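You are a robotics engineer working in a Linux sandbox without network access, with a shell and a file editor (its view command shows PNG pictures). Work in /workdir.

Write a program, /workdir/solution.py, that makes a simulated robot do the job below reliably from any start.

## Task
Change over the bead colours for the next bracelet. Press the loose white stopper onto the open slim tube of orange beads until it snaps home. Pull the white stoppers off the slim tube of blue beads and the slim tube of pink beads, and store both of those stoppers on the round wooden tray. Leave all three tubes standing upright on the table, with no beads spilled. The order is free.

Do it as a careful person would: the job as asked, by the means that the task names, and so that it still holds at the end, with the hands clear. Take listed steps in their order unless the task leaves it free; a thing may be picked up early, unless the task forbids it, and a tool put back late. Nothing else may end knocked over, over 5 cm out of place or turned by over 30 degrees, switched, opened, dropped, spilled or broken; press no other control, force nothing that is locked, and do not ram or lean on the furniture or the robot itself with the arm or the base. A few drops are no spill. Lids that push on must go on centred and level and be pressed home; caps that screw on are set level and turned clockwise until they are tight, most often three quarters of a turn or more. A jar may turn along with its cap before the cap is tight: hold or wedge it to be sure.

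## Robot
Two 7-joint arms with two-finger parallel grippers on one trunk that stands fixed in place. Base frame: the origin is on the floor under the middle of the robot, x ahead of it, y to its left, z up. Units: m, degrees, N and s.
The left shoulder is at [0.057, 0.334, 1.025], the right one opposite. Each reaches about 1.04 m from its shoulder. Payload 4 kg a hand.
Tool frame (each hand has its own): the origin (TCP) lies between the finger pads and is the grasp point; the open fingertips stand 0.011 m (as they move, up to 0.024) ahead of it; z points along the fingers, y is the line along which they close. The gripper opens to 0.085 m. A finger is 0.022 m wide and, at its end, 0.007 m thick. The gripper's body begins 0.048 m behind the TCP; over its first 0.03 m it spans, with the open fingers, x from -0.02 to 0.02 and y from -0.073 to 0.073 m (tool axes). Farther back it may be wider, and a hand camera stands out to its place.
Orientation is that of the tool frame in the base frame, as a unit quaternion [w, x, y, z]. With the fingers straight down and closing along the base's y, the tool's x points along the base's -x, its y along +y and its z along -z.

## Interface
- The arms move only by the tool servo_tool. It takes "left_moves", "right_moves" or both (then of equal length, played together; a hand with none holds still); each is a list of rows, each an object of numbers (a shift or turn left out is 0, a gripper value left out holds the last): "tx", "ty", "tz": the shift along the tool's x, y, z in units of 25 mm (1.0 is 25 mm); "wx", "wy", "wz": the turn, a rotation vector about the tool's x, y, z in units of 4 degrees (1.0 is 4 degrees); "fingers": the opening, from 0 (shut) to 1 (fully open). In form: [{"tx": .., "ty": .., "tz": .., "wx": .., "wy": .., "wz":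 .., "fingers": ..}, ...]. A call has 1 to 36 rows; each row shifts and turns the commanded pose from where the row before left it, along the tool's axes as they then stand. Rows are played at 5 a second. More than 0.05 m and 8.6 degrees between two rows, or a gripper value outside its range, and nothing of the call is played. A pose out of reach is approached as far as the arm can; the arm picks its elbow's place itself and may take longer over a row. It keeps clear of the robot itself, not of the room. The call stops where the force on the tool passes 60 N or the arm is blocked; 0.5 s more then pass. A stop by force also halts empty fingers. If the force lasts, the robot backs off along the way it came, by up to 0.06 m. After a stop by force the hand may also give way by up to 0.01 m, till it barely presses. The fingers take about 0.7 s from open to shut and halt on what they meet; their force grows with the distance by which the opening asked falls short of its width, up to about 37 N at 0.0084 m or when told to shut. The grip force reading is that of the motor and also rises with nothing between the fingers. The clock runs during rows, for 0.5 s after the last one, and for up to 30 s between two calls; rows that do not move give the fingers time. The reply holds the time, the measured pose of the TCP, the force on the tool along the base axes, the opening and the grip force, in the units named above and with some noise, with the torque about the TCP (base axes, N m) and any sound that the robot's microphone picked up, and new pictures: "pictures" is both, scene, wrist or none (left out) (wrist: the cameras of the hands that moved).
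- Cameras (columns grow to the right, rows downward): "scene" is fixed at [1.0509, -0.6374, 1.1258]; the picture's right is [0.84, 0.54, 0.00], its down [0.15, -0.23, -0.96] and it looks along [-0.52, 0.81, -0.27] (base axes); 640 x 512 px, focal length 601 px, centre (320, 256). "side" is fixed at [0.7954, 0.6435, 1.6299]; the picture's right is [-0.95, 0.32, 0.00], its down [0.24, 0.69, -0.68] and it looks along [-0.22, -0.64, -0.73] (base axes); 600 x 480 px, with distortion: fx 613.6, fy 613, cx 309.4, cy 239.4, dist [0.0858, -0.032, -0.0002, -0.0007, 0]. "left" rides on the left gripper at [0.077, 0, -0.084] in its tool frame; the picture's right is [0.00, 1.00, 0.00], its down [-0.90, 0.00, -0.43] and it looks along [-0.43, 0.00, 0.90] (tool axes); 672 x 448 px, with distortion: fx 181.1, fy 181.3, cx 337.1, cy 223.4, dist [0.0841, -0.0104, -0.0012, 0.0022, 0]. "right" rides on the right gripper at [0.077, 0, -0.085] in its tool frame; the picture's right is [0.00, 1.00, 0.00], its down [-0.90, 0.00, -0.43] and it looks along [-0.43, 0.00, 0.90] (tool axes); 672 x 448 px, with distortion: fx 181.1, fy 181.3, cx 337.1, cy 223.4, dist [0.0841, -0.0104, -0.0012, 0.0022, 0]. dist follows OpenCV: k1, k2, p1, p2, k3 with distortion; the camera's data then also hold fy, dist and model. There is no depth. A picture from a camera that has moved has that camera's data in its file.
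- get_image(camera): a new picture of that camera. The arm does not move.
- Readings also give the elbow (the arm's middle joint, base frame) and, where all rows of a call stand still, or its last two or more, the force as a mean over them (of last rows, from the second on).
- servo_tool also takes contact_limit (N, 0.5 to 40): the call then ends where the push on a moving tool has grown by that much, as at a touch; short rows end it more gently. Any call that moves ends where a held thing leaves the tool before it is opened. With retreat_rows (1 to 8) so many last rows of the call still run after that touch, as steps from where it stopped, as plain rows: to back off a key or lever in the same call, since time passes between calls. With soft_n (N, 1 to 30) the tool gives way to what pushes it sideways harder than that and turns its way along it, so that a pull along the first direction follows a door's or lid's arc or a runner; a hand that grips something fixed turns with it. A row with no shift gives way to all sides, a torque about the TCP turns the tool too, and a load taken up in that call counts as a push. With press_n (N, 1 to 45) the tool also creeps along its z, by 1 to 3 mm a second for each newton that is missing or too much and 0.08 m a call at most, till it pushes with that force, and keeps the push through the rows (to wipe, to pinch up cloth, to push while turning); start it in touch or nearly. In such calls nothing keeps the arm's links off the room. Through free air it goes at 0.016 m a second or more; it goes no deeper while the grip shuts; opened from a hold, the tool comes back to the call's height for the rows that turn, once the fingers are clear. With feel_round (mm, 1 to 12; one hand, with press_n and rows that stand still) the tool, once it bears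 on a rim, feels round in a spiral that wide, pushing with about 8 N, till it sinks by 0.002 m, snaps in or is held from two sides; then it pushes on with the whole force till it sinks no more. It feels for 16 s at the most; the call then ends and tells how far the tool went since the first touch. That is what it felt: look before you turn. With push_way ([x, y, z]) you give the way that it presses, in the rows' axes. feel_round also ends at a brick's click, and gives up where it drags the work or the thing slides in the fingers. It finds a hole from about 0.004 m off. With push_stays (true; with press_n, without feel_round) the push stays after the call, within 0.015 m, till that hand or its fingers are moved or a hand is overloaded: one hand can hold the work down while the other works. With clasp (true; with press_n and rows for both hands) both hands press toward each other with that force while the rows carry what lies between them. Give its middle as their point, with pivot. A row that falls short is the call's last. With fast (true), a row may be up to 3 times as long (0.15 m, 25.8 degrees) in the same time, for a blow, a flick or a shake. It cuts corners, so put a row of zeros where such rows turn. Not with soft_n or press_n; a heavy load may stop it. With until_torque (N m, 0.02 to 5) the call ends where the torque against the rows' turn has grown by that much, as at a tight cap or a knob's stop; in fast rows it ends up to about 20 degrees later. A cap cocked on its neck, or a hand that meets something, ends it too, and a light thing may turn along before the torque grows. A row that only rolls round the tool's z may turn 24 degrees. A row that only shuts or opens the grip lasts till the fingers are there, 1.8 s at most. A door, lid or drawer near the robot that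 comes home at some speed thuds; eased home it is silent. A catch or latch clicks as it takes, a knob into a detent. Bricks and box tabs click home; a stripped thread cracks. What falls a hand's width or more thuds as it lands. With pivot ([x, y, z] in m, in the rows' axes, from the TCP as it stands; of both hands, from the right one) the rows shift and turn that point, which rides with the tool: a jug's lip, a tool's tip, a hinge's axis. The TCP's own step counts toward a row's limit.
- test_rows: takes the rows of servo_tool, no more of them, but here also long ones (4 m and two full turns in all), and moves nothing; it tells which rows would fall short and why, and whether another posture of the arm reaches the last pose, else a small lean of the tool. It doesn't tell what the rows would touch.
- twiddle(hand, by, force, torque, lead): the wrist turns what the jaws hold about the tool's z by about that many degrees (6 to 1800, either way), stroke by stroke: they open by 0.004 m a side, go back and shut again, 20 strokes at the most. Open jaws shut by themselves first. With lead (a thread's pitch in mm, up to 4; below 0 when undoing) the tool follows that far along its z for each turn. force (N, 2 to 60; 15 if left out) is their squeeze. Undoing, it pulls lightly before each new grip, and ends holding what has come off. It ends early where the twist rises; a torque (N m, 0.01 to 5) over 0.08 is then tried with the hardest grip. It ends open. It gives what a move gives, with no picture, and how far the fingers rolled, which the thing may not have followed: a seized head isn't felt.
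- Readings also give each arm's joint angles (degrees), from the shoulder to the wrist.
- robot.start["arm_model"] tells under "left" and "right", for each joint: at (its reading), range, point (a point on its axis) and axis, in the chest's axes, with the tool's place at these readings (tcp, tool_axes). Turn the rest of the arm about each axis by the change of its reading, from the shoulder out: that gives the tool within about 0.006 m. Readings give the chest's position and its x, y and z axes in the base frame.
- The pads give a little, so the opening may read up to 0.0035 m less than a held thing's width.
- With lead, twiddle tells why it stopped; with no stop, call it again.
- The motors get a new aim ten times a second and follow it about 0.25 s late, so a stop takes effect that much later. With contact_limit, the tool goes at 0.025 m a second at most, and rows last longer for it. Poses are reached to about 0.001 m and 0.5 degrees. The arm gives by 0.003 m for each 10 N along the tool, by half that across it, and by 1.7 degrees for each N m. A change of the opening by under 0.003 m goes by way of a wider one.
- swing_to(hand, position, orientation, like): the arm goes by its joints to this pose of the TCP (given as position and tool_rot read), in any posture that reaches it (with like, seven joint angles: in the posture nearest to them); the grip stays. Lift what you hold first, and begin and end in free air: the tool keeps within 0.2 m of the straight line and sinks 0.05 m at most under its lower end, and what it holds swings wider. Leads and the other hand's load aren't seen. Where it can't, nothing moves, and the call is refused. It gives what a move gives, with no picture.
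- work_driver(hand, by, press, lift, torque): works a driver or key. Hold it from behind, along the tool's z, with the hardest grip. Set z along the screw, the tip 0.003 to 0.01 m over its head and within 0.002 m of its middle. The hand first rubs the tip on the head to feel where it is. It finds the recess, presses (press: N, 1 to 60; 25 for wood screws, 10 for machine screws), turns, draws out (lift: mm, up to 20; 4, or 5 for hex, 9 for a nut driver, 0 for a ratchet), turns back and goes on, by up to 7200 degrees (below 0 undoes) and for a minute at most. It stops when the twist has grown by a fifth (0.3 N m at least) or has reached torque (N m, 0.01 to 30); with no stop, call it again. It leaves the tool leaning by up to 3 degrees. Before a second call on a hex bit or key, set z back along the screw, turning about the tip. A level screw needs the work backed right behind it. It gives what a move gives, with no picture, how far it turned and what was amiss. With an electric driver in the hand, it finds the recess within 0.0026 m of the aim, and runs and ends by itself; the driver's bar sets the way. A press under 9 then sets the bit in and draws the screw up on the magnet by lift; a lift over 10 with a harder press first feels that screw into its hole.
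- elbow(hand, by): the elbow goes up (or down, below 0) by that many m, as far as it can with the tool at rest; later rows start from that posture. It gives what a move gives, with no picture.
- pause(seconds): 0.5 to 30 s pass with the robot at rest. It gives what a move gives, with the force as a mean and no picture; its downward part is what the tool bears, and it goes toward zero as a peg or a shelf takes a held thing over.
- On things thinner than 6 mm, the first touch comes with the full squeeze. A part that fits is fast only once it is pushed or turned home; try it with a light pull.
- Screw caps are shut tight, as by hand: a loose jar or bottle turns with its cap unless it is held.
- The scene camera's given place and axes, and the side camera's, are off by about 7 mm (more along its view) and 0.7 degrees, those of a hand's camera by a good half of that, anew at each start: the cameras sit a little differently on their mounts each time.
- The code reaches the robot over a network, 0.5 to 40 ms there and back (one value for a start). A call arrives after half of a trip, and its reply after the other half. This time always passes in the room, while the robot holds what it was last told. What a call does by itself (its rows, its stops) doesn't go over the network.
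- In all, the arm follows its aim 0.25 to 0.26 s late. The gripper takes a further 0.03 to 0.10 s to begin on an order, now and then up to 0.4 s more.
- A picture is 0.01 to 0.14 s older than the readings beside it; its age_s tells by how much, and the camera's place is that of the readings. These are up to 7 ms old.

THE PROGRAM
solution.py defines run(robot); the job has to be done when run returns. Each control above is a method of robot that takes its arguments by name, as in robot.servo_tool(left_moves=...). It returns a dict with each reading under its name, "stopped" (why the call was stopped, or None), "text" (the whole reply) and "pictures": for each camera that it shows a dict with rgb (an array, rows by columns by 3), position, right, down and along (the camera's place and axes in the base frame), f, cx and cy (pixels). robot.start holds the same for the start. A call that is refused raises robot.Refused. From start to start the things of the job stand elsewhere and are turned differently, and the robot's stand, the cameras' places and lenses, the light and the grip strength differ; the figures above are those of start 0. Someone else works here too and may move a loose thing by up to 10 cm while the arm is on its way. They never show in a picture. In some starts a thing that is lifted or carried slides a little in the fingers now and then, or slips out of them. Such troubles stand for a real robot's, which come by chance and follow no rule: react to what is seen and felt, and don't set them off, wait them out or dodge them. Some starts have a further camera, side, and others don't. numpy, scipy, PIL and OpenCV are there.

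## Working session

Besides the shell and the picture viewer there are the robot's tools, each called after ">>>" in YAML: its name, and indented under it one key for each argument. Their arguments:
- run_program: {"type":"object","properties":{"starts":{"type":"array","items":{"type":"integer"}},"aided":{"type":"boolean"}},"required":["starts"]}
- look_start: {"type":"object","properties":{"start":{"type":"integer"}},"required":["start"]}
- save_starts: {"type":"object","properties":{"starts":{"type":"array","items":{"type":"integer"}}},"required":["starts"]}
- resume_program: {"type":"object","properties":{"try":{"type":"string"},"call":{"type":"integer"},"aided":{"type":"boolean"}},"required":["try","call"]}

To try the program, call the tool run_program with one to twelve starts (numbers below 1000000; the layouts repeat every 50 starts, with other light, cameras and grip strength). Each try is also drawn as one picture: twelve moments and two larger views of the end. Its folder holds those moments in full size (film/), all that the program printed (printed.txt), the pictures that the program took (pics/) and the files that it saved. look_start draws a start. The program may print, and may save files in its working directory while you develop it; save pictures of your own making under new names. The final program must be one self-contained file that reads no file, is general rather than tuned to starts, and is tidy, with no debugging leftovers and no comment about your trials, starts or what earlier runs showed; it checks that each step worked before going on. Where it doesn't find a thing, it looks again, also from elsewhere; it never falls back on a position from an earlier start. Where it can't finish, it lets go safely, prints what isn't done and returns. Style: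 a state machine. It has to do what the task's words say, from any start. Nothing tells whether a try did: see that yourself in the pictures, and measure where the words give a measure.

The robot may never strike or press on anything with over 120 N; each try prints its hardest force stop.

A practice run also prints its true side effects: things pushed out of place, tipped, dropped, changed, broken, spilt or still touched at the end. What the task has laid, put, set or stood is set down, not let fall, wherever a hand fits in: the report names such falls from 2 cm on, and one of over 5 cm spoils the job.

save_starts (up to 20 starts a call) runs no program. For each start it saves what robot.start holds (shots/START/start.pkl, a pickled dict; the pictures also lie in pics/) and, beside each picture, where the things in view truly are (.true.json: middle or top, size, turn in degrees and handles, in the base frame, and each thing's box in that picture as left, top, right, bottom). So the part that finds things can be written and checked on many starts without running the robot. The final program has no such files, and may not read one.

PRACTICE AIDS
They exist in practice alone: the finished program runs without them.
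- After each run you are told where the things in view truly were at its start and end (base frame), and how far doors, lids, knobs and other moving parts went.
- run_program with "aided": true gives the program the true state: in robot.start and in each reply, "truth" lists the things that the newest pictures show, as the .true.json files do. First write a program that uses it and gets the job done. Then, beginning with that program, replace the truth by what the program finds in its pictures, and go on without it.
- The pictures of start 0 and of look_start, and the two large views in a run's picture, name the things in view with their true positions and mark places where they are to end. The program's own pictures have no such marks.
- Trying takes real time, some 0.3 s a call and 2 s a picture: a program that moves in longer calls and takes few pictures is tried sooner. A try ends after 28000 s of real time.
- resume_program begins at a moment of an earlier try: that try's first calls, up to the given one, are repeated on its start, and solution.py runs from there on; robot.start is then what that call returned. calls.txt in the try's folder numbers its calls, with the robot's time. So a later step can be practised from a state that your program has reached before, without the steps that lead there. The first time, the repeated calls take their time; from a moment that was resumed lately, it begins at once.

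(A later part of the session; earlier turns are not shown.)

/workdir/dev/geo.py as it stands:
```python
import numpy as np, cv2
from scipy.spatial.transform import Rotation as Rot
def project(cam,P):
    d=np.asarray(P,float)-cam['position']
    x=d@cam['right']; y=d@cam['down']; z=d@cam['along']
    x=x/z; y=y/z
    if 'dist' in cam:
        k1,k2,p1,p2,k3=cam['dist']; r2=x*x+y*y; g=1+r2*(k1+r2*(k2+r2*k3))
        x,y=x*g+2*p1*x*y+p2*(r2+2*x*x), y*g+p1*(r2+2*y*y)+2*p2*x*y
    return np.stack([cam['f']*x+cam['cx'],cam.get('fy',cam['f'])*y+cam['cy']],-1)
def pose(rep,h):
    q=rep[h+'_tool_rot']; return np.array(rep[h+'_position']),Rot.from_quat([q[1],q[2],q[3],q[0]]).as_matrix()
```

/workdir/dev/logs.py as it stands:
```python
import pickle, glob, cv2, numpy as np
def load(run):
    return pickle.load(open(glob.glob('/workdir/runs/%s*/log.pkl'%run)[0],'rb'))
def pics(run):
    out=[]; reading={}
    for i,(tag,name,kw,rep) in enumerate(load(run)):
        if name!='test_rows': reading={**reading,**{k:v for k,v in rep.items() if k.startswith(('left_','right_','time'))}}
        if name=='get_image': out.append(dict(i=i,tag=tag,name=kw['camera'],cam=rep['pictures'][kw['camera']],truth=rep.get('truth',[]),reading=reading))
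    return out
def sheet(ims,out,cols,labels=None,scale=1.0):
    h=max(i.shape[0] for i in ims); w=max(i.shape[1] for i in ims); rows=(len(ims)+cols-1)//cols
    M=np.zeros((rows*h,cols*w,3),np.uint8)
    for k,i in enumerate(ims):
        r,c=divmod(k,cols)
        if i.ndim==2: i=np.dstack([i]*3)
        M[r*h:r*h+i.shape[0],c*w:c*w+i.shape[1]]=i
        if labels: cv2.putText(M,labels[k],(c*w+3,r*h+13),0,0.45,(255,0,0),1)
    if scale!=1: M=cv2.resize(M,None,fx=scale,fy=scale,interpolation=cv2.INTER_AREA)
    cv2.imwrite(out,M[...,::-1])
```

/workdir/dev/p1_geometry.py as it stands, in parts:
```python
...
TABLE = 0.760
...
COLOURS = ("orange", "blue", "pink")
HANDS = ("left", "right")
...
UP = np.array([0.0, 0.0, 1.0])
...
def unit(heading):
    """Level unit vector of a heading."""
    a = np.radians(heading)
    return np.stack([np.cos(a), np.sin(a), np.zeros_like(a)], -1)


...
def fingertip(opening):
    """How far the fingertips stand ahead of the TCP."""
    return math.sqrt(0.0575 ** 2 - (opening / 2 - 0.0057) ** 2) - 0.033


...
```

View /workdir/dev/m1.png

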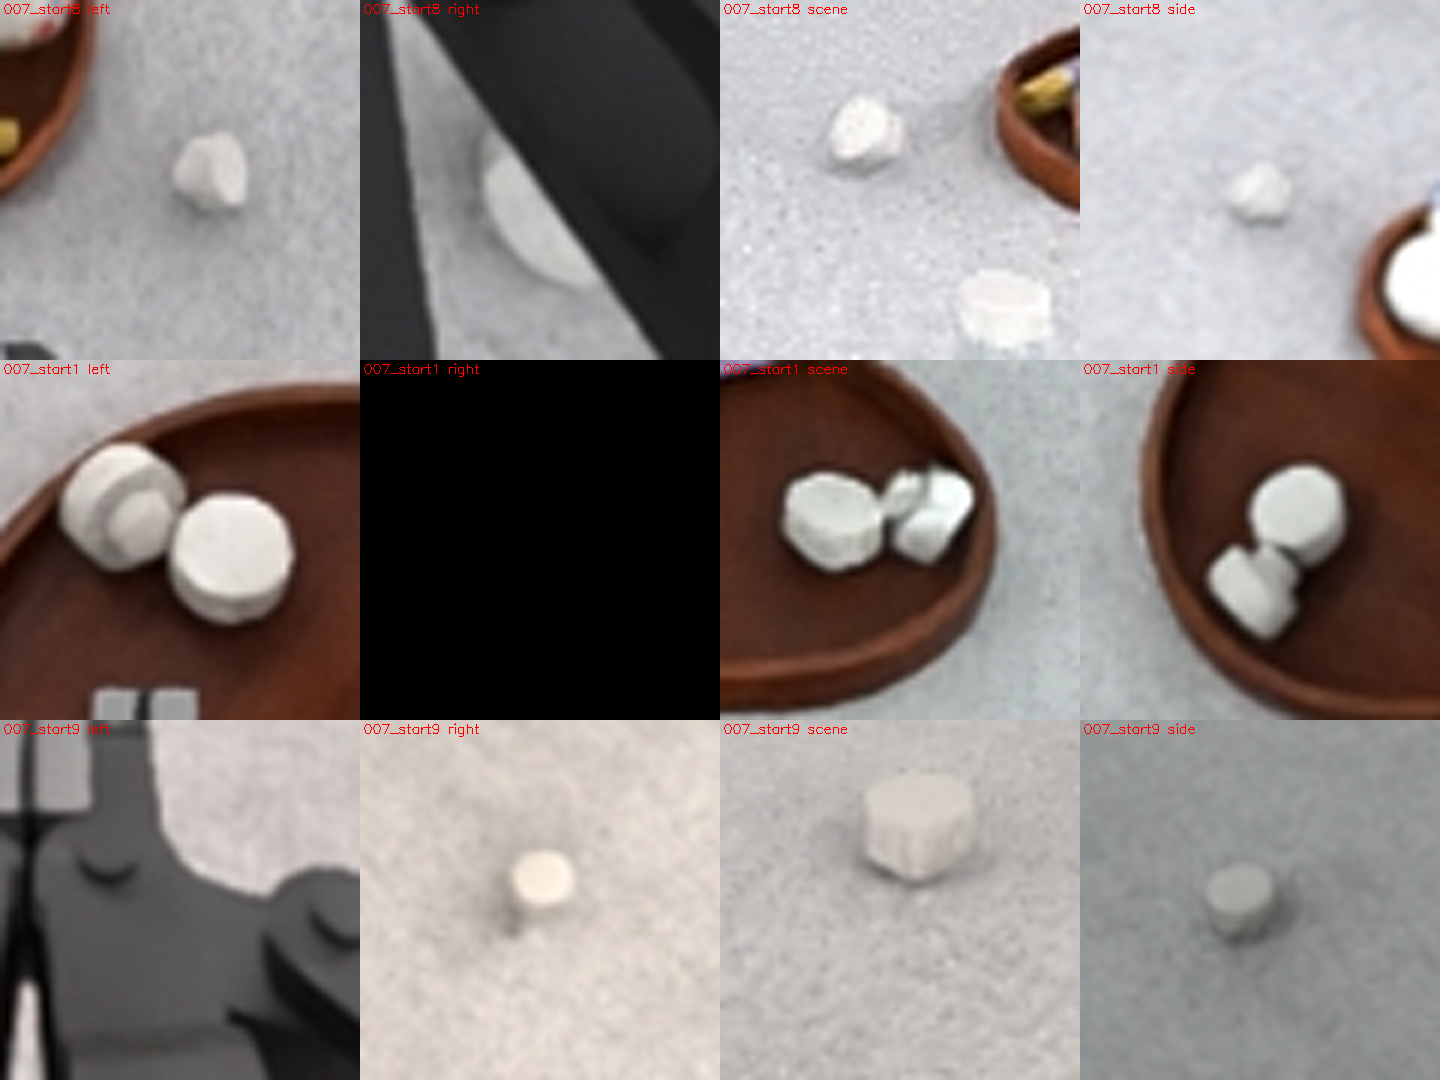

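```bash
cd /workdir/dev; python3 - <<'EOF'
from logs import *
import glob
np.set_printoptions(precision=0,suppress=True,linewidth=200)
for d in sorted(glob.glob('/workdir/runs/00[67]*')):
    run=d.split('/')[-1]; L=load(run); out=run
    for h in ('left','right'):
        J=np.array([r[h+'_joint angles'] for t,n,k,r in L[3:] if h+'_joint angles' in r]); E=np.array([r[h+'_elbow'] for t,n,k,r in L[3:] if h+'_elbow' in r])
        out+='  %s j3 %s j5 %s j6 %s j7 %s elbowz %.2f'%(h[0],*[np.array([J[:,i].min(),J[:,i].max()]) for i in (2,4,5,6)],E[:,2].min())
    print(out)
    for t,n,k,r in L:
        for l in r['text'].split('\n'):
            if 'out of reach' in l: print('    ',t,l[:200])
EOF
```

```text
006_start0  l j3 [-64. -19.] j5 [-54. -29.] j6 [-28.  49.] j7 [ 66. 123.] elbowz 1.05  r j3 [-114.   -8.] j5 [-98. -16.] j6 [-71.  25.] j7 [ 71. 145.] elbowz 0.91
007_start1  l j3 [-60. -31.] j5 [-91.  -6.] j6 [-96.  54.] j7 [54. 97.] elbowz 1.05  r j3 [-84. -12.] j5 [-59.  32.] j6 [-95.  35.] j7 [ 20. 149.] elbowz 0.96
007_start2  l j3 [-93. -39.] j5 [-100.  -83.] j6 [-92. -25.] j7 [ 55. 176.] elbowz 1.04  r j3 [-30.  -3.] j5 [-54. -24.] j6 [35. 68.] j7 [ 51. 143.] elbowz 1.16
     orange capped left hand out of reach, approached as far as the arm can: row 2 (row 2: joint 7 at its end (1 is at the shoulder); short by 0.013 m and 0.0 degrees)
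007_start3  l j3 [-95. -39.] j5 [-87. -79.] j6 [-86. -32.] j7 [ 61. 176.] elbowz 1.03  r j3 [-38. -10.] j5 [-44. -24.] j6 [35. 52.] j7 [ 52. 109.] elbowz 1.03
     orange capped left hand out of reach, approached as far as the arm can: row 3 (row 3: joint 7 at its end (1 is at the shoulder); short by 0.015 m and 0.0 degrees)
007_start4  l j3 [-20.  12.] j5 [-139.  -52.] j6 [12. 89.] j7 [ 81. 155.] elbowz 1.06  r j3 [-50.  31.] j5 [-160.  -28.] j6 [25. 67.] j7 [ 55. 175.] elbowz 1.08
007_start5  l j3 [-88.  32.] j5 [-160.  -86.] j6 [-40.  34.] j7 [133. 175.] elbowz 1.04  r j3 [-51. -31.] j5 [-85. -36.] j6 [24. 86.] j7 [115. 131.] elbowz 1.10
007_start7  l j3 [-1. 38.] j5 [-152.  -66.] j6 [ 1. 79.] j7 [ 97. 155.] elbowz 1.08  r j3 [-110.  -33.] j5 [-88. -20.] j6 [-49.  68.] j7 [110. 171.] elbowz 0.90
007_start8  l j3 [-17.  21.] j5 [-142.  -71.] j6 [10. 59.] j7 [ 71. 153.] elbowz 1.17  r j3 [-68. -32.] j5 [-84. -42.] j6 [ 2. 70.] j7 [112. 148.] elbowz 1.03
007_start9  l j3 [-47. -40.] j5 [-78. -65.] j6 [-73. -69.] j7 [50. 66.] elbowz 1.18  r j3 [-49. -49.] j5 [-84. -84.] j6 [25. 25.] j7 [130. 130.] elbowz 1.43
```

```bash
cd /workdir/dev; cat > v1_view.py <<'EOF'


# ------------------------------------------------------------------ pictures

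def pick(image, pixels):
    """The image's values at fractional pixels; zero outside it."""
    flat = pixels.reshape(-1, 2).astype(np.float32)
    grid = np.resize(flat, (-(-len(flat) // 1024), 1024, 2))
    values = cv2.remap(image, grid, None, cv2.INTER_LINEAR).reshape(-1, *image.shape[2:])
    return values[:len(flat)].reshape(*pixels.shape[:-1], *image.shape[2:])


def polish(cost, start, step, tolerance):
    """A nearby minimum of a cost, and the cost there."""
    simplex = np.vstack([start, start + np.diag(np.broadcast_to(step, len(start)))])
    result = minimize(cost, start, method="Nelder-Mead",
                      options={"initial_simplex": simplex, "xatol": tolerance, "fatol": math.inf})
    return result.x, result.fun


class View:
    """A picture with its camera; colours are scaled so that the table top is white."""

    def __init__(self, picture, offset=(0.0, 0.0, 0.0)):
        self.turn = np.column_stack([picture["right"], picture["down"], picture["along"]])
        self.position = picture["position"] + self.turn @ offset
        self.focal = np.array([picture["f"], picture.get("fy", picture["f"])])
        self.centre = np.array([picture["cx"], picture["cy"]]) - PIX
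        self.lens = np.array(picture.get("dist", [0.0] * 5), float)
        rgb = picture["rgb"].astype(np.float32)
        area = np.array(list(itertools.product(np.arange(0.55, 1.0, 0.01), np.arange(-0.5, 0.5, 0.01), [TABLE])))
        samples = pick(rgb, self.project(area))
        samples = samples[samples.min(1) > 0.45 * np.percentile(rgb.min(2), 90)]
        self.rgb = rgb / np.median(samples if len(samples) else rgb.reshape(-1, 3), axis=0).astype(np.float32)
        self.grey = self.rgb.mean(2)

    def project(self, points):
        """The pixels at which points show; those out of sight fall outside the picture."""
        local = (points - self.position) @ self.turn
        x, y = np.moveaxis(local[..., :2] / np.maximum(local[..., 2:], 1e-6), -1, 0).clip(-2.2, 2.2)
        k1, k2, p1, p2, k3 = self.lens
        r2 = np.minimum(x * x + y * y, 4.84)
        gain = 1 + r2 * (k1 + r2 * (k2 + r2 * k3))
        bent = np.stack([x * gain + 2 * p1 * x * y + p2 * (r2 + 2 * x * x),
                         y * gain + 2 * p2 * x * y + p1 * (r2 + 2 * y * y)], -1)
        return np.where(local[..., 2:] > 0.01, bent * self.focal + self.centre, -99.0)


def camera_offset(picture, tcp, turn, opening):
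    """Where a hand camera really sits, in its own axes, from how it shows the finger pads."""
    half, tip = opening / 2, fingertip(opening)
    back, inner, outer = tip - 0.0375, half + PAD_IN, half + PAD_OUT
    edges = np.array([  # from, to, and the way from the darker to the lighter side
        [(0.011, outer, back + 0.002), (0.011, outer, tip - 0.012), (0, -1, 0)],
        [(0.011, inner, back + 0.002), (0.011, inner, tip - 0.002), (0, 1, 0)],
        [(0.011, inner + 0.001, back), (0.011, outer - 0.001, back), (0, 0, 1)],
        [(0.009, half, tip), (-0.009, half, tip), (0, -1, 0)],
        [(-0.011, half, tip - 0.002), (-0.011, half, back + 0.002), (0, -1, 0)]])
    edges = np.concatenate([edges, edges * [1, -1, 1]])
    along = np.linspace(edges[:, 0], edges[:, 1], 12)
    sides = tcp + np.array([along + 0.0006 * edges[:, 2], along - 0.0006 * edges[:, 2]]) @ turn.T
    view = View(picture)
    shade = cv2.GaussianBlur(np.log(view.grey + 0.1), (0, 0), 0.7)

    def mismatch(offsets):
        lighter, darker = pick(shade, view.project(sides[:, None] - (offsets @ view.turn.T)[:, None, None]))
        return -(lighter - darker).mean((1, 2))

    across = np.arange(-0.009, 0.0091, 0.001)
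    offsets = np.array(list(itertools.product(across, across, np.arange(-0.012, 0.0121, 0.003))))
    offset, cost = polish(lambda offset: mismatch(offset[None])[0], offsets[mismatch(offsets).argmin()], 0.001, 5e-5)
    return offset, -cost
EOF
cat > env.py <<'EOF'
from logs import *
from geo import pose as toolpose
import time, json, sys
PIX=0.0; PAD_IN=0.0015; PAD_OUT=0.0075
def use(*names):
    src=''.join(open('/workdir/dev/%s.py'%n).read() for n in names)
    return compile(src,'+'.join(names),'exec')
np.set_printoptions(precision=1,suppress=True,linewidth=200)
def allruns(pat='*'):
    return [d.split('/')[-2] for d in sorted(glob.glob('/workdir/runs/%s/log.pkl'%pat)) if int(d.split('/')[-2][:3])>=6]
EOF
cat > t_cal.py <<'EOF'
from env import *
exec(use('p1_geometry','v1_view'))
for run in allruns()[:6]:
    P=pics(run)
    for h in HANDS:
        out=[]
        for p in P:
            if p['name']==h and p['tag'] in ('survey','fetch hover','fetch near','orange hover','orange near','blue hover','pink near'):
                t,R=toolpose(p['reading'],h); w=p['reading'][h+'_width']
                if w<0.025: continue
                t0=time.time(); o,s=camera_offset(p['cam'],t,R,w); out.append('%s %.2f'%(o*1000,s))
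        print(run,h,' | '.join(out),'%.2fs'%(time.time()-t0))
EOF
python3 t_cal.py
```

```text
006_start0 left [-0.4 -1.7  3.7] 0.37 | [-0.9 -1.7  3.4] 0.38 | [-1.1 -2.   3.2] 0.37 | [-1.  -1.8  3.6] 0.36 | [-0.9 -2.1  3.7] 0.37 0.09s
006_start0 right [-2.4 -0.6 -0.8] 0.41 | [-2.4 -1.  -0.7] 0.42 | [-2.5 -0.9 -0.3] 0.39 | [-2.5 -0.5 -1.1] 0.37 | [-2.4 -0.9 -0.1] 0.38 0.09s
007_start1 left [ 3.5  3.1 -0.2] 0.49 | [ 3.2  2.6 -2.4] 0.50 | [ 3.   3.2 -2.2] 0.51 | [ 3.   3.4 -0.3] 0.46 | [ 3.   3.1 -0.7] 0.49 0.09s
007_start1 right [ 1.3 -3.9  1.3] 0.38 | [ 1.7 -3.6  1.7] 0.37 | [ 1.7 -3.6  1.3] 0.35 | [ 0.9 -3.8  1.7] 0.36 | [ 1.7 -4.   1.1] 0.34 0.08s
007_start2 left [ 2.1  0.4 -9.9] 0.38 | [ 1.4  0.  -9.8] 0.36 | [ 1.6  0.1 -9.8] 0.34 0.08s
007_start2 right [-0.6 -0.3 -7.2] 0.38 | [-0.8  0.  -7.3] 0.38 | [-0.8 -0.3 -7.4] 0.38 0.08s
007_start3 left [-1.3  4.4  5. ] 0.50 | [-2.2  3.8  5. ] 0.45 | [-2.   4.4  6. ] 0.44 0.07s
007_start3 right [-2.9  0.4 -3.8] 0.49 | [-2.7  0.5 -4.5] 0.44 | [-2.9  0.3 -5.3] 0.45 0.07s
007_start4 left [ 0.5  1.2 -2.1] 0.43 | [ 0.3  0.8 -3.3] 0.42 | [ 0.1  0.9 -3.1] 0.41 | [ 0.2  1.  -2.8] 0.42 | [ 0.3  0.8 -4.4] 0.45 0.09s
007_start4 right [ 0.6  1.8 -5.3] 0.45 | [ 0.5  1.1 -4.9] 0.40 | [ 0.8  1.4 -4.6] 0.40 | [ 0.9  1.2 -4.9] 0.42 | [ 0.5  1.3 -5.3] 0.39 0.09s
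007_start5 left [-1.1  1.3 -1. ] 0.36 | [-1.3  1.2 -2.1] 0.33 | [-1.3  0.9 -2.2] 0.32 0.09s
007_start5 right [-4.4 -4.6  1.1] 0.38 | [-4.3 -4.6  0.1] 0.36 | [-4.1 -4.5 -0.4] 0.34 0.09s
```

```bash
cd /workdir/dev; cat >> env.py <<'EOF'
LAY=json.load(open('/workdir/dev/layouts.json'))
_cache={}
def views(run,G):
    """pictures of a run with calibrated View objects and the true tube places"""
    import os
    P=pics(run); off={}
    for p in P:
        if p['name'] in ('left','right') and p['name'] not in off:
            t,R=toolpose(p['reading'],p['name']); off[p['name']]=G['camera_offset'](p['cam'],t,R,p['reading'][p['name']+'_width'])[0]
    lay=LAY[str(int(run.split('start')[1])%50)]; tubes={c:np.array(lay['tubes'][c[0]]) for c in G['COLOURS']}; tray=np.array(lay['tray'][:2])
    for p in P:
        p['view']=G['View'](p['cam'],off.get(p['name'],np.zeros(3)))
        for t in p['truth']:
            if t['name']=='seed bead tube':
                c=min(tubes,key=lambda c:np.linalg.norm(tubes[c]-t['centre'][:2])); tubes={**tubes,c:np.array(t['centre'][:2])}
            if t['name']=='round wooden tray': tray=np.array(t['centre'][:2])
        p['tubes']=tubes; p['tray']=tray; p['run']=run
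        p['stoppers']=[(np.array(t['centre']),t['tilt']) for t in p['truth'] if t['name']=='bead tube stopper']
    return P
def crop(view,P,half,S,img=None):
    u=view.project(np.array(P,float)); x0,y0=int(round(u[0]))-half,int(round(u[1]))-half
    img=(view.rgb*190).clip(0,255).astype(np.uint8) if img is None else img
    M=np.float32([[S,0,-(x0-.5)*S-.5],[0,S,-(y0-.5)*S-.5]])
    im=cv2.warpAffine(img,M,(2*half*S,2*half*S),flags=cv2.INTER_CUBIC)
    def mark(pts,col=(255,0,0),r=1):
        for q in view.project(np.array(pts,float)).reshape(-1,2): cv2.circle(im,tuple(int(round(v)) for v in M@[q[0],q[1],1]),r,col,-1)
    return im,mark
EOF
cat > t_col.py <<'EOF'
from env import *
exec(use('p1_geometry','v1_view'))
ims=[];lab=[]
np.set_printoptions(precision=2)
for run in allruns():
    P=views(run,globals())
    for p in P:
        for c in COLOURS:
            if p['tag']==c+' near' and p['name']=='right':
                xy=p['tubes'][c]; im,mark=crop(p['view'],[*xy,.795],36,4)
                for z in (.762,.795,.84): mark([[*(xy+.007*unit(a)[:2]),z] for a in range(0,360,30)])
                ims.append(im); lab.append(run+' '+c)
                v=pick(p['view'].rgb,p['view'].project(np.array([[*(xy+.002*unit(a)[:2]),z] for a in range(0,360,60) for z in np.linspace(.768,.788,8)]))).mean(0)
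                print(run,c,v,cv2.cvtColor(v[None,None],cv2.COLOR_RGB2HSV)[0,0])
sheet(ims[:18],'m1.png',6,lab)
EOF
python3 t_col.py
```

```text
006_start0 orange [0.82 0.52 0.37] [20.64  0.56  0.82]
006_start0 blue [0.36 0.44 0.61] [221.54   0.41   0.61]
006_start0 pink [0.7  0.47 0.57] [334.53   0.33   0.7 ]
007_start1 orange [0.82 0.53 0.38] [20.64  0.54  0.82]
007_start1 blue [0.33 0.41 0.6 ] [222.06   0.44   0.6 ]
007_start1 pink [0.77 0.51 0.62] [334.75   0.34   0.77]
007_start2 orange [0.78 0.5  0.38] [18.73  0.52  0.78]
007_start3 orange [0.73 0.47 0.34] [20.49  0.54  0.73]
007_start4 orange [0.82 0.5  0.34] [19.93  0.58  0.82]
007_start4 blue [0.38 0.48 0.7 ] [221.03   0.46   0.7 ]
007_start4 pink [0.75 0.51 0.62] [332.5    0.32   0.75]
007_start5 orange [0.86 0.56 0.41] [19.72  0.52  0.86]
007_start7 orange [0.86 0.56 0.4 ] [20.5   0.54  0.86]
007_start7 blue [0.4  0.5  0.71] [221.9    0.43   0.71]
007_start7 pink [0.76 0.49 0.61] [333.33   0.36   0.76]
007_start8 orange [0.8  0.52 0.37] [20.68  0.53  0.8 ]
007_start8 blue [0.37 0.46 0.65] [221.5    0.43   0.65]
```

View /workdir/dev/m1.png

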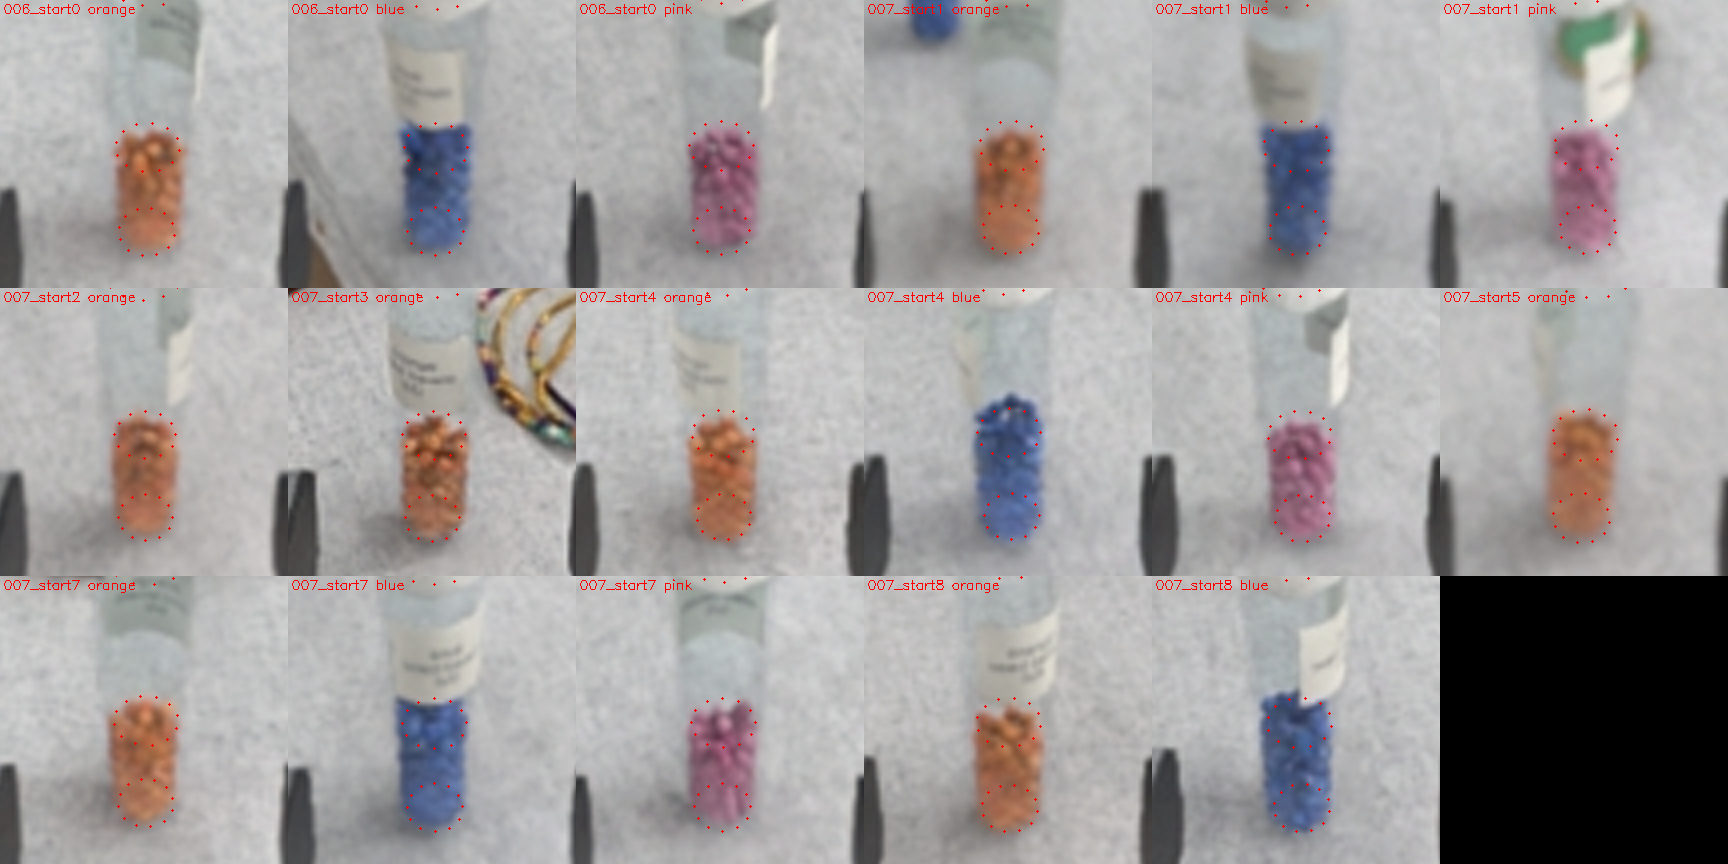

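```bash
cd /workdir/dev; cat > v2_tubes.py <<'EOF'


# ------------------------------------------------------------------ finding the tubes

BEADS = {"orange": (0.81, 0.52, 0.37), "blue": (0.37, 0.46, 0.66), "pink": (0.74, 0.49, 0.60)}
BEADS_R = 0.007


def grid_round(centre, reach, step):
    """The points of a square grid that lie within reach of a centre."""
    line = np.arange(-reach, reach + step / 2, step)
    offsets = np.stack(np.meshgrid(line, line), -1).reshape(-1, 2)
    return centre + offsets[np.linalg.norm(offsets, axis=1) <= reach]


def at_height(xy, z):
    return np.concatenate([xy, np.full((*xy.shape[:-1], 1), z)], -1)


def dye(view, colour):
    """How strongly each pixel shows a colour's hue: 0 for grey or another hue, 1 for that colour."""
    tint = np.array(colour, np.float32) - np.mean(colour, dtype=np.float32)
    along = view.rgb @ tint / (tint @ tint)
    aside = view.rgb @ np.cross(tint, np.ones(3, np.float32)) / (tint @ tint * 3 ** 0.5)
    return np.clip(along - 2.5 * np.maximum(np.abs(aside) - 0.1, 0), 0, 1.2).astype(np.float32)


def column_contrast(view, image, xy, gap):
    """The step in an image across the left, right, foot and top of a bead column at each place."""
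    outline = np.array([  # bearing from the side that faces the camera, height
        [(90, height) for height in (0.004, 0.010, 0.016, 0.022, 0.028)],
        [(-90, height) for height in (0.004, 0.010, 0.016, 0.022, 0.028)],
        [(bearing, 0.002) for bearing in (-50, -25, 0, 25, 50)],
        [(bearing, 0.033) for bearing in (140, 160, 180, 200, 220)]])
    to_camera = view.position[:2] - xy
    outward = unit(np.degrees(np.arctan2(to_camera[:, 1], to_camera[:, 0]))[:, None, None] + outline[..., 0])
    edge = at_height(xy, TABLE)[:, None, None] + outline[..., 1:] * UP + BEADS_R * outward
    across = gap * (outward + np.array([0, 0, -1, 2.5])[:, None, None] * UP)
    return (pick(image, view.project(edge - across)) - pick(image, view.project(edge + across))).mean(-1)


def find_tube(views, colour, centre, reach, barred=()):
    """The place within reach that looks most like a tube of that colour, and its score in each view."""
    images = [dye(view, BEADS[colour]) for view in views]
    places = grid_round(centre, reach, 0.0025)
    tinted = np.max([pick(image, view.project(at_height(places, TABLE + 0.015)))
                     for view, image in zip(views, images)], 0) > 0.3
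    for place in barred:
        tinted &= np.linalg.norm(places - place, axis=1) > 0.03
    places = places[tinted]
    if not len(places):
        return None, np.zeros(len(views))

    def scores(xy):
        contrast = np.array([column_contrast(view, image, xy, 0.0035) for view, image in zip(views, images)])
        return np.maximum(contrast.min(-1) + contrast.mean(-1), 0) / 2

    best = places[scores(places).sum(0).argmax()]
    score = scores(best[None])[:, 0]
    clear = [(view, image) for view, image, value in zip(views, images, score) if value >= 0.6 * score.max()]

    def blur(xy):
        return -sum(column_contrast(view, image, xy[None], 0.0014)[0, :3].sum() for view, image in clear)

    return polish(blur, best, 0.001, 1e-4)[0], score
EOF
cat > t_tube.py <<'EOF'
from env import *
exec(use('p1_geometry','v1_view','v2_tubes'))
import collections
stat=collections.defaultdict(list)
for run in allruns(sys.argv[1] if len(sys.argv)>1 else '*'):
    P=views(run,globals())
    groups=collections.defaultdict(list)
    for p in P:
        if p['name'] in HANDS: groups[p['tag'],p['reading']['time_s']].append(p)
    for (tag,t),ps in groups.items():
        V=[p['view'] for p in ps]
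        for c in COLOURS:
            true=ps[0]['tubes'][c]
            wide=tag=='survey'
            centre,reach=(np.array([.7,0]),.6) if wide else (true,.13)
            t0=time.time(); xy,s=find_tube(V,c,centre,reach); dt=time.time()-t0
            f,sf=find_tube(V,c,centre,reach,[true])
            xt,st=find_tube(V,c,true,.012)
            e=(xt-true)*1000 if xt is not None else np.array([99,99.])
            key=tag.split(' ',1)[1]+'(target)' if tag.startswith(c) else ('survey' if wide else 'other')
            rng=min(np.linalg.norm(v.position-[*true,.78]) for v,x in zip(V,st) if x>=.6*st.max())
            stat[key].append((run,tag,c,e,st,sf,rng,f))
            if wide: print(run,c,e,np.round(st*100),'false',np.round(sf*100),None if f is None else (f*1000).round(),'%.2fs'%dt)
for k,v in stat.items():
    e=np.array([np.linalg.norm(x[3]) for x in v]); st=np.array([x[4].max() for x in v]); sf=np.array([x[5].max() for x in v])
    ok=st>.3
    print(k,len(v),'seen',ok.sum(),'err med/max',np.median(e[ok]).round(1) if ok.any() else None,e[ok].max().round(1) if ok.any() else None,'true min %.2f false max %.2f'%(st.min(),sf.max()))
for x in stat['other']:
    if (x[4].max()>.3 and np.linalg.norm(x[3])>4) or x[5].max()>.35: print(x[:3],x[3],np.round(x[4]*100),np.round(x[5]*100),round(x[6],2))
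for k in ('hover(target)','near(target)'):
    for x in stat[k]: print(k,x[:3],x[3],np.round(x[4]*100),np.round(x[5]*100))
EOF
python3 t_tube.py
```

```text
006_start0 orange [ 1.5 -0.5] [77. 93.] false [37. 14.] [827.  47.] 0.42s
006_start0 blue [ 1.2 -0.2] [80. 89.] false [26.  0.] [834. 445.] 0.04s
006_start0 pink [ 1.6 -1.4] [44. 87.] false [40.  0.] [908. 265.] 0.03s
007_start1 orange [1.9 1.4] [57. 78.] false [ 9. 47.] [ 964. -526.] 0.40s
007_start1 blue [1.5 1.9] [68. 89.] false [25. 17.] [794. 392.] 0.04s
007_start1 pink [0.8 0.3] [48. 59.] false [49.  0.] [869. 213.] 0.05s
007_start2 orange [1.6 1.4] [53. 78.] false [19. 31.] [959. 458.] 0.36s
007_start2 blue [-0.5  2.1] [60. 72.] false [50.  5.] [747. 352.] 0.04s
007_start2 pink [1.4 4.7] [43. 82.] false [51.  6.] [762. 298.] 0.05s
007_start3 orange [ 3.2 -0.7] [69. 79.] false [33. 22.] [831.  -7.] 0.41s
007_start3 blue [ 0.9 -1. ] [69. 95.] false [24. 18.] [850. 395.] 0.04s
007_start3 pink [1.8 0.5] [80. 87.] false [39. 28.] [908. 213.] 0.04s
007_start4 orange [-0.9 -1.6] [65. 93.] false [10. 38.] [1017. -483.] 0.43s
007_start4 blue [-1.3 -1.8] [92. 95.] false [25. 17.] [849. 441.] 0.04s
007_start4 pink [-0.1 -2.6] [79. 79.] false [42. 33.] [904. 261.] 0.04s
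007_start5 orange [ 2.7 -0.2] [31. 87.] false [53.  0.] [ 693. -415.] 0.40s
007_start5 blue [0.3 5.6] [49. 86.] false [23. 22.] [801. 351.] 0.04s
007_start5 pink [-0.5  2.5] [57. 66.] false [26. 25.] [858. 171.] 0.04s
007_start7 orange [3.4 1.6] [71. 87.] false [13. 40.] [ 928. -481.] 0.39s
007_start7 blue [2.1 0.8] [62. 94.] false [25. 21.] [746. 450.] 0.04s
007_start7 pink [0.9 1.3] [69. 90.] false [41. 21.] [808. 266.] 0.04s
007_start8 orange [ 1.8 -1.1] [63. 92.] false [34. 20.] [829.  -6.] 0.38s
007_start8 blue [ 1.  -1.2] [85. 93.] false [24. 21.] [848. 394.] 0.04s
007_start8 pink [ 1.7 -0.2] [84. 79.] false [39. 30.] [906. 214.] 0.05s
007_start9 orange [1. 5.] [49. 93.] false [11. 39.] [ 978. -527.] 0.39s
007_start9 blue [-0.2  6. ] [36. 89.] false [ 0. 39.] [523. 156.] 0.04s
007_start9 pink [-1.6  9.2] [ 2. 97.] false [36. 23.] [856. 219.] 0.04s
survey 27 seen 27 err med/max 2.2 9.3 true min 0.59 false max 0.53
other 360 seen 188 err med/max 3.6 23.2 true min 0.00 false max 1.04
hover(target) 17 seen 17 err med/max 1.7 3.8 true min 0.70 false max 0.40
near(target) 17 seen 17 err med/max 1.1 2.4 true min 0.77 false max 0.64
in(target) 3 seen 3 err med/max 1.0 1.4 true min 0.48 false max 0.34
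held(target) 17 seen 14 err med/max 1.2 4.8 true min 0.29 false max 0.48
poised(target) 8 seen 6 err med/max 1.1 1.4 true min 0.28 false max 0.54
pressed(target) 1 seen 1 err med/max 0.8 0.8 true min 0.35 false max 0.35
capped(target) 7 seen 5 err med/max 1.3 1.7 true min 0.23 false max 0.48
left(target) 3 seen 3 err med/max 2.1 2.7 true min 0.82 false max 0.32
up(target) 14 seen 14 err med/max 1.4 4.2 true min 0.73 false max 0.44
pinched(target) 2 seen 0 err med/max None None true min 0.00 false max 0.00
pulled(target) 9 seen 6 err med/max 1.1 1.3 true min 0.27 false max 1.06
tray hover(target) 2 seen 0 err med/max None None true min 0.00 false max 0.00
tray near(target) 8 seen 1 err med/max 6.4 6.4 true min 0.00 false max 0.54
set near(target) 2 seen 0 err med/max None None true min 0.00 false max 0.00
set hover(target) 7 seen 2 err med/max 4.5 4.9 true min 0.00 false max 0.30
tray look(target) 6 seen 2 err med/max 3.7 3.7 true min 0.00 false max 0.49
('006_start0', 'fetch at', 'blue') [-9.5 -7. ] [36.] [25.] 0.16
('006_start0', 'orange hover', 'pink') [3.  2.9] [93.  0.] [13.  0.] 0.42
('006_start0', 'orange left', 'pink') [0.6 5. ] [104.] [21.] 0.32
('006_start0', 'orange up', 'pink') [2.7 4.9] [96.  0.] [12.  0.] 0.42
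('006_start0', 'blue hover', 'orange') [9.3 4. ] [62.  0.] [17. 25.] 0.47
('006_start0', 'blue near', 'orange') [8.4 6. ] [54. 16.] [19. 14.] 0.37
('006_start0', 'blue left', 'orange') [7.8 4.9] [59.] [26.] 0.37
('006_start0', 'blue up', 'orange') [8.3 4.7] [83.  0.] [16. 26.] 0.47
('006_start0', 'pink near', 'orange') [ 1.5 -2.7] [ 0. 64.] [ 0. 37.] 0.33
('006_start0', 'pink held', 'orange') [ 1.6 -2.7] [ 0. 68.] [ 0. 37.] 0.33
('006_start0', 'pink pinched', 'orange') [ 1.3 -2.9] [69.] [35.] 0.31
('006_start0', 'pink pulled', 'orange') [ 1.9 -2.7] [ 0. 68.] [ 0. 36.] 0.33
('006_start0', 'pink up', 'orange') [ 2.  -3.5] [ 0. 68.] [30. 29.] 0.37
('006_start0', 'pink tray near', 'orange') [-4.  -2.6] [94.] [36.] 0.24
('006_start0', 'pink set near', 'orange') [-5.1 -2.6] [85.] [30.] 0.24
('006_start0', 'final', 'orange') [ 2.6 -3.2] [79. 93.] [34. 19.] 0.41
('006_start0', 'final', 'pink') [ 2.7 -5.5] [44. 85.] [ 0. 21.] 0.61
('007_start1', 'fetch hover', 'blue') [0.6 5.6] [107.] [22.] 0.32
('007_start1', 'fetch hover', 'pink') [ 6.4 13.5] [88.] [28.] 0.5
('007_start1', 'fetch near', 'orange') [1.6 5. ] [90.] [30.] 0.17
('007_start1', 'fetch near', 'blue') [1.7 7.1] [107.] [49.] 0.22
('007_start1', 'fetch near', 'pink') [11.4 20.2] [76.] [104.] 0.45
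('007_start1', 'fetch lifted', 'blue') [0.8 7. ] [109.] [46.] 0.22
('007_start1', 'fetch lifted', 'pink') [ 9.7 20.5] [82.] [102.] 0.45
('007_start1', 'orange hover', 'pink') [-3.8 -3.5] [66.  0.] [26.  0.] 0.57
('007_start1', 'orange capped', 'blue') [ 0.5 13.1] [79.  0.] [31.  0.] 0.19
('007_start1', 'orange up', 'pink') [-2.9 -3.5] [69.] [21.] 0.57
('007_start1', 'blue held', 'orange') [ 1.7 -3.9] [71. 61.] [0. 9.] 0.15
('007_start1', 'blue pulled', 'orange') [ 1.9 -4.1] [71. 52.] [0. 9.] 0.15
('007_start1', 'blue pulled', 'pink') [3.  2.1] [95.  0.] [42.  0.] 0.36
('007_start1', 'blue tray look', 'pink') [99. 99.] [0.] [42.] 0.3
('007_start2', 'fetch near', 'blue') [2.  5.5] [109.] [53.] 0.36
('007_start2', 'fetch lifted', 'blue') [1.8 4.9] [108.] [50.] 0.36
('007_start2', 'orange hover', 'pink') [-1.   7.4] [92.  0.] [17.  0.] 0.46
('007_start2', 'orange near', 'blue') [-2.3 18.8] [65.  0.] [39.  0.] 0.6
('007_start2', 'orange near', 'pink') [-2.   8.5] [96.  0.] [40.  0.] 0.37
('007_start2', 'orange held', 'blue') [-2.8 16.9] [83.  0.] [79.  0.] 0.57
('007_start2', 'orange held', 'pink') [-2.2  8.4] [107.   0.] [40.  0.] 0.33
('007_start2', 'orange poised', 'pink') [-2.2  7. ] [48.  0.] [0. 0.] 0.33
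('007_start2', 'orange capped', 'pink') [-2.2  7.5] [112.   0.] [43.  0.] 0.33
('007_start2', 'final', 'pink') [-1.3  7.9] [ 0. 94.] [ 0. 26.] 0.39
('007_start3', 'fetch near', 'blue') [-0.8  5.7] [108.] [11.] 0.17
('007_start3', 'orange hover', 'pink') [ 2.7 -3.8] [84.  0.] [26.  0.] 0.69
('007_start3', 'orange near', 'pink') [ 3.7 -5.7] [93.  0.] [45.  0.] 0.61
('007_start3', 'final', 'pink') [ 3.7 -5.1] [ 0. 93.] [ 0. 35.] 0.64
('007_start4', 'orange near', 'blue') [-0.6  0.1] [104.   0.] [50.  0.] 0.35
('007_start4', 'orange held', 'blue') [-0.2 -1. ] [106.   0.] [45.  0.] 0.31
('007_start4', 'orange poised', 'blue') [-0.3 -1.2] [108.   0.] [43.  0.] 0.31
('007_start4', 'orange capped', 'pink') [0.5 3.2] [86.  0.] [46.  0.] 0.48
('007_start4', 'blue hover', 'orange') [-0.3 -4.2] [ 0. 70.] [33. 23.] 0.38
('007_start4', 'blue hover', 'pink') [6.  9.6] [70.  0.] [19.  0.] 0.45
('007_start4', 'blue held', 'orange') [ 0.1 -4.1] [ 0. 72.] [44. 25.] 0.34
('007_start4', 'blue held', 'pink') [3. 3.] [83.  0.] [23.  0.] 0.31
('007_start4', 'blue pulled', 'orange') [-0.1 -3.5] [ 0. 62.] [41. 24.] 0.34
('007_start4', 'blue tray look', 'orange') [-1.9 -3.6] [83.] [15.] 0.37
('007_start4', 'blue tray near', 'orange') [-3.  -2.8] [88.] [14.] 0.3
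('007_start4', 'pink hover', 'orange') [-1.8 -6.2] [ 0. 58.] [52.  5.] 0.51
('007_start4', 'pink near', 'orange') [-1.5 -5.3] [ 0. 51.] [ 0. 10.] 0.48
('007_start4', 'pink held', 'orange') [-1.8 -4.2] [ 0. 52.] [ 0. 11.] 0.49
('007_start4', 'pink pulled', 'orange') [-1.6 -4.8] [ 0. 54.] [ 0. 12.] 0.49
('007_start4', 'pink up', 'orange') [99. 99.] [0.] [52.] 0.4
('007_start4', 'pink tray look', 'orange') [-2.1 -3.7] [80.] [17.] 0.37
('007_start4', 'pink tray near', 'orange') [-3.2 -4. ] [89.] [14.] 0.3
('007_start5', 'fetch hover', 'orange') [ 2.1 -5.3] [72.] [16.] 0.38
('007_start5', 'fetch near', 'orange') [ 1.6 -6.1] [75.] [10.] 0.31
('007_start5', 'fetch lifted', 'orange') [ 2.2 -7.5] [82.] [15.] 0.31
('007_start5', 'orange hover', 'pink') [-3.1  6.8] [66.  0.] [31.  0.] 0.6
('007_start5', 'orange near', 'pink') [-4.   9.6] [80.  0.] [53.  0.] 0.51
('007_start5', 'orange held', 'pink') [-3.8  6.7] [87.  0.] [46.  0.] 0.48
('007_start5', 'final', 'blue') [-1.7 10.8] [ 0. 64.] [ 0. 53.] 0.61
('007_start7', 'fetch hover', 'blue') [  4.9 -13.7] [55.] [0.] 0.3
('007_start7', 'orange near', 'pink') [-2.7  8.9] [100.   0.] [46.  0.] 0.43
('007_start7', 'blue hover', 'orange') [4.4 2.6] [78. 17.] [12. 20.] 0.42
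('007_start7', 'blue pulled', 'orange') [2.8 1.5] [98. 93.] [38.  0.] 0.28
('007_start7', 'blue up', 'orange') [4.6 3.2] [88.] [21.] 0.42
('007_start7', 'blue tray near', 'orange') [ 0.6 -4.1] [80.] [26.] 0.28
('007_start7', 'pink hover', 'orange') [ 3.7 -2.7] [ 0. 73.] [23.  8.] 0.45
('007_start7', 'pink near', 'orange') [ 3.2 -2.5] [ 0. 70.] [14. 20.] 0.43
('007_start7', 'pink near', 'blue') [ 2.7 -4.5] [ 0. 58.] [ 0. 35.] 0.47
('007_start7', 'pink held', 'orange') [ 3.4 -3. ] [ 0. 67.] [ 0. 20.] 0.43
('007_start7', 'pink pulled', 'orange') [ 3.7 -3.4] [ 0. 61.] [ 0. 24.] 0.43
('007_start7', 'pink tray look', 'blue') [ 1.1 -4.2] [89.] [29.] 0.45
('007_start7', 'pink tray near', 'blue') [-0.  -4.5] [95.] [19.] 0.4
('007_start7', 'pink set hover', 'orange') [ 1.5 -4. ] [75.] [27.] 0.35
('007_start7', 'pink set hover', 'blue') [-0.2 -4.7] [94.] [29.] 0.45
('007_start8', 'fetch near', 'orange') [ 2.8 -3.3] [84.] [14.] 0.24
('007_start8', 'fetch lifted', 'orange') [ 2.9 -3.6] [83.] [13.] 0.24
('007_start8', 'orange near', 'blue') [0.1 3.2] [92.  0.] [58.  0.] 0.54
('007_start8', 'orange held', 'blue') [-1.   4.5] [81.  0.] [46.  0.] 0.5
('007_start8', 'blue hover', 'orange') [ 2.6 -8.8] [ 0. 68.] [ 0. 26.] 0.53
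('007_start8', 'blue near', 'orange') [  2.7 -10. ] [ 0. 72.] [ 0. 34.] 0.51
('007_start8', 'blue held', 'orange') [  2.7 -10. ] [ 0. 73.] [ 0. 31.] 0.51
('007_start8', 'blue pulled', 'orange') [  2.8 -11. ] [ 0. 79.] [ 0. 44.] 0.51
('007_start8', 'final', 'orange') [ 0.6 -7.3] [77.  0.] [15.  0.] 0.47
('007_start9', 'fetch hover', 'orange') [-1.7  9.7] [51.] [5.] 0.3
('007_start9', 'final', 'orange') [0.8 4.8] [ 0. 91.] [0. 8.] 0.39
('007_start9', 'final', 'blue') [-0.2 14.7] [106.   0.] [25.  0.] 0.39
hover(target) ('006_start0', 'orange hover', 'orange') [ 1.6 -1.5] [87. 66.] [23. 24.]
hover(target) ('006_start0', 'blue hover', 'blue') [2.4 1. ] [100.   3.] [0. 0.]
hover(target) ('006_start0', 'pink hover', 'pink') [3.2 1.9] [85.  2.] [0. 0.]
hover(target) ('007_start1', 'orange hover', 'orange') [-1.7  0.3] [70. 40.] [ 0. 14.]
hover(target) ('007_start1', 'blue hover', 'blue') [-1.   0.1] [86.  0.] [0. 0.]
hover(target) ('007_start1', 'pink hover', 'pink') [-0.7  2. ] [90. 16.] [40. 17.]
hover(target) ('007_start2', 'orange hover', 'orange') [1. 3.] [86. 47.] [0. 0.]
hover(target) ('007_start3', 'orange hover', 'orange') [1.4 0.8] [95. 46.] [18. 23.]
hover(target) ('007_start4', 'orange hover', 'orange') [ 0.2 -1.1] [94. 51.] [23.  0.]
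hover(target) ('007_start4', 'blue hover', 'blue') [ 0.1 -1. ] [98.  2.] [0. 0.]
hover(target) ('007_start4', 'pink hover', 'pink') [-0.2 -0.6] [91. 10.] [0. 0.]
hover(target) ('007_start5', 'orange hover', 'orange') [0.4 2.6] [89. 25.] [0. 0.]
hover(target) ('007_start7', 'orange hover', 'orange') [-0.1  1.9] [96. 48.] [35. 12.]
hover(target) ('007_start7', 'blue hover', 'blue') [0.9 1.1] [101.  10.] [0. 0.]
hover(target) ('007_start7', 'pink hover', 'pink') [0.8 2.1] [85.  4.] [0. 0.]
hover(target) ('007_start8', 'orange hover', 'orange') [0.1 0.8] [83. 50.] [0. 0.]
hover(target) ('007_start8', 'blue hover', 'blue') [-1.  0.] [105.   2.] [0. 0.]
near(target) ('006_start0', 'orange near', 'orange') [1.1 0.7] [97. 49.] [23. 31.]
near(target) ('006_start0', 'blue near', 'blue') [1.3 1. ] [89. 10.] [0. 0.]
near(target) ('006_start0', 'pink near', 'pink') [1.9 1.5] [84.  7.] [0. 0.]
near(target) ('007_start1', 'orange near', 'orange') [-0.2  0.5] [89. 33.] [13.  3.]
near(target) ('007_start1', 'blue near', 'blue') [ 0.8 -0.4] [86. 10.] [0. 0.]
near(target) ('007_start1', 'pink near', 'pink') [-0.2  1.1] [98. 23.] [ 8. 64.]
near(target) ('007_start2', 'orange near', 'orange') [0.6 1.6] [83. 43.] [0. 0.]
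near(target) ('007_start3', 'orange near', 'orange') [0.8 0.7] [77. 53.] [ 7. 48.]
near(target) ('007_start4', 'orange near', 'orange') [-0.1 -0.1] [96. 50.] [17. 24.]
near(target) ('007_start4', 'blue near', 'blue') [-0.2 -0.5] [95.  2.] [18.  0.]
near(target) ('007_start4', 'pink near', 'pink') [0.7 0.3] [94. 10.] [21.  0.]
near(target) ('007_start5', 'orange near', 'orange') [0.2 2. ] [88. 21.] [0. 0.]
near(target) ('007_start7', 'orange near', 'orange') [-0.2  1.8] [97. 53.] [36.  6.]
near(target) ('007_start7', 'blue near', 'blue') [0.3 1.7] [101.  23.] [0. 0.]
near(target) ('007_start7', 'pink near', 'pink') [0.9 1.9] [89. 11.] [0. 0.]
near(target) ('007_start8', 'orange near', 'orange') [-0.   0.5] [91. 46.] [0. 0.]
near(target) ('007_start8', 'blue near', 'blue') [-0.7  0.2] [92. 15.] [0. 0.]
```

```bash
cd /workdir/dev; cat > t_bias.py <<'EOF'
import env
from env import *
import collections
src=''.join(open('/workdir/dev/%s.py'%n).read() for n in ('p1_geometry','v1_view','v2_tubes'))
RAW={r:[p for p in pics(r) if p['name']=='right' and p['tag'].split()[-1] in('survey','hover','near') or p['tag']=='survey'] for r in allruns()}
env.pics=lambda r:RAW[r]
for PIX,foot in ((0,.002),(.5,.002),(0,.0035),(.5,.0035)):
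    exec(src.replace("(bearing, 0.002)","(bearing, %f)"%foot))
    stat=collections.defaultdict(list)
    for run in RAW:
        for p in env.views(run,globals()):
            if p['name'] not in HANDS: continue
            v=p['view']
            for c in COLOURS:
                true=p['tubes'][c]; xy,s=find_tube([v],c,true,.015)
                if xy is None or s[0]<.6: continue
                d=true-v.position[:2]; r=np.linalg.norm(d); d/=r; e=(xy-true)*1000; h=v.position[2]-.77
                key=p['tag'].split()[1] if p['tag'].startswith(c) else 'survey' if p['tag']=='survey' else 'far'
                stat[key].append([e@d,e@[-d[1],d[0]],(r*r+h*h)/h])
    print(PIX,foot,' | '.join('%s n%d mean %s sd %s'%(k,len(v),np.mean(v,0)[:2],np.std(v,0)[:2]) for k,v in stat.items()))
EOF
python3 t_bias.py
```

```text
0 0.002 survey n50 mean [3.  0.1] sd [3.2 1.5] | hover n17 mean [ 1.1 -0.1] sd [1.4 1. ] | far n26 mean [ 3.6 -0.3] sd [5.5 1.6] | near n17 mean [1.  0.1] sd [0.8 0.5]
0.5 0.002 survey n50 mean [ 2.2 -0.5] sd [3.3 1.5] | hover n17 mean [ 0.5 -0.4] sd [1.5 0.8] | far n26 mean [ 2.1 -0.6] sd [5.8 1.5] | near n17 mean [0.8 0. ] sd [0.9 0.4]
0 0.0035 survey n50 mean [1.5 0.1] sd [3.3 1.5] | hover n17 mean [ 0.4 -0.1] sd [1.5 1.1] | far n26 mean [ 1.1 -0.3] sd [5.2 1.6] | near n17 mean [0.2 0.1] sd [0.9 0.5]
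0.5 0.0035 survey n50 mean [ 0.7 -0.5] sd [3.3 1.5] | hover n17 mean [-0.1 -0.4] sd [1.4 0.8] | far n26 mean [-0.5 -0.5] sd [5.7 1.5] | near n17 mean [-0.  0.] sd [0.9 0.3]
```

```bash
cd /workdir/dev; sed -i 's/(bearing, 0.002)/(bearing, 0.0037)/' v2_tubes.py; sed -i 's/ - PIX$//' v1_view.py; sed -i 's/half + PAD_IN, half + PAD_OUT/half + 0.0015, half + 0.0075/' v1_view.py; cat > t_see.py <<'EOF'
from env import *
exec(use('p1_geometry','v1_view','v2_tubes'))
ims=[];lab=[]
for run in allruns():
    P=views(run,globals()); xy=P[0]['tray']-[.214,.151]
    for p in P:
        if p['tag'] in('survey','fetch hover','fetch near'):
            v=p['view']; half=int(round(.03*v.focal[0]/((np.array([*xy,.77])-v.position)@v.turn[:,2])))
            im,mark=crop(v,[*xy,.769],half,8,((v.rgb-.5)*300).clip(0,255).astype(np.uint8)); ims.append(cv2.resize(im,(200,200),interpolation=cv2.INTER_AREA)); lab.append(run[4:]+' '+p['tag'][-5:]+' '+p['name'])
n=len(ims)//6
order=[r*6+c for c in range(6) for r in range(n)]
sheet([ims[i] for i in order],'m1.png',n,[lab[i] for i in order])
EOF
python3 t_see.py
```

```text
(no output)
```

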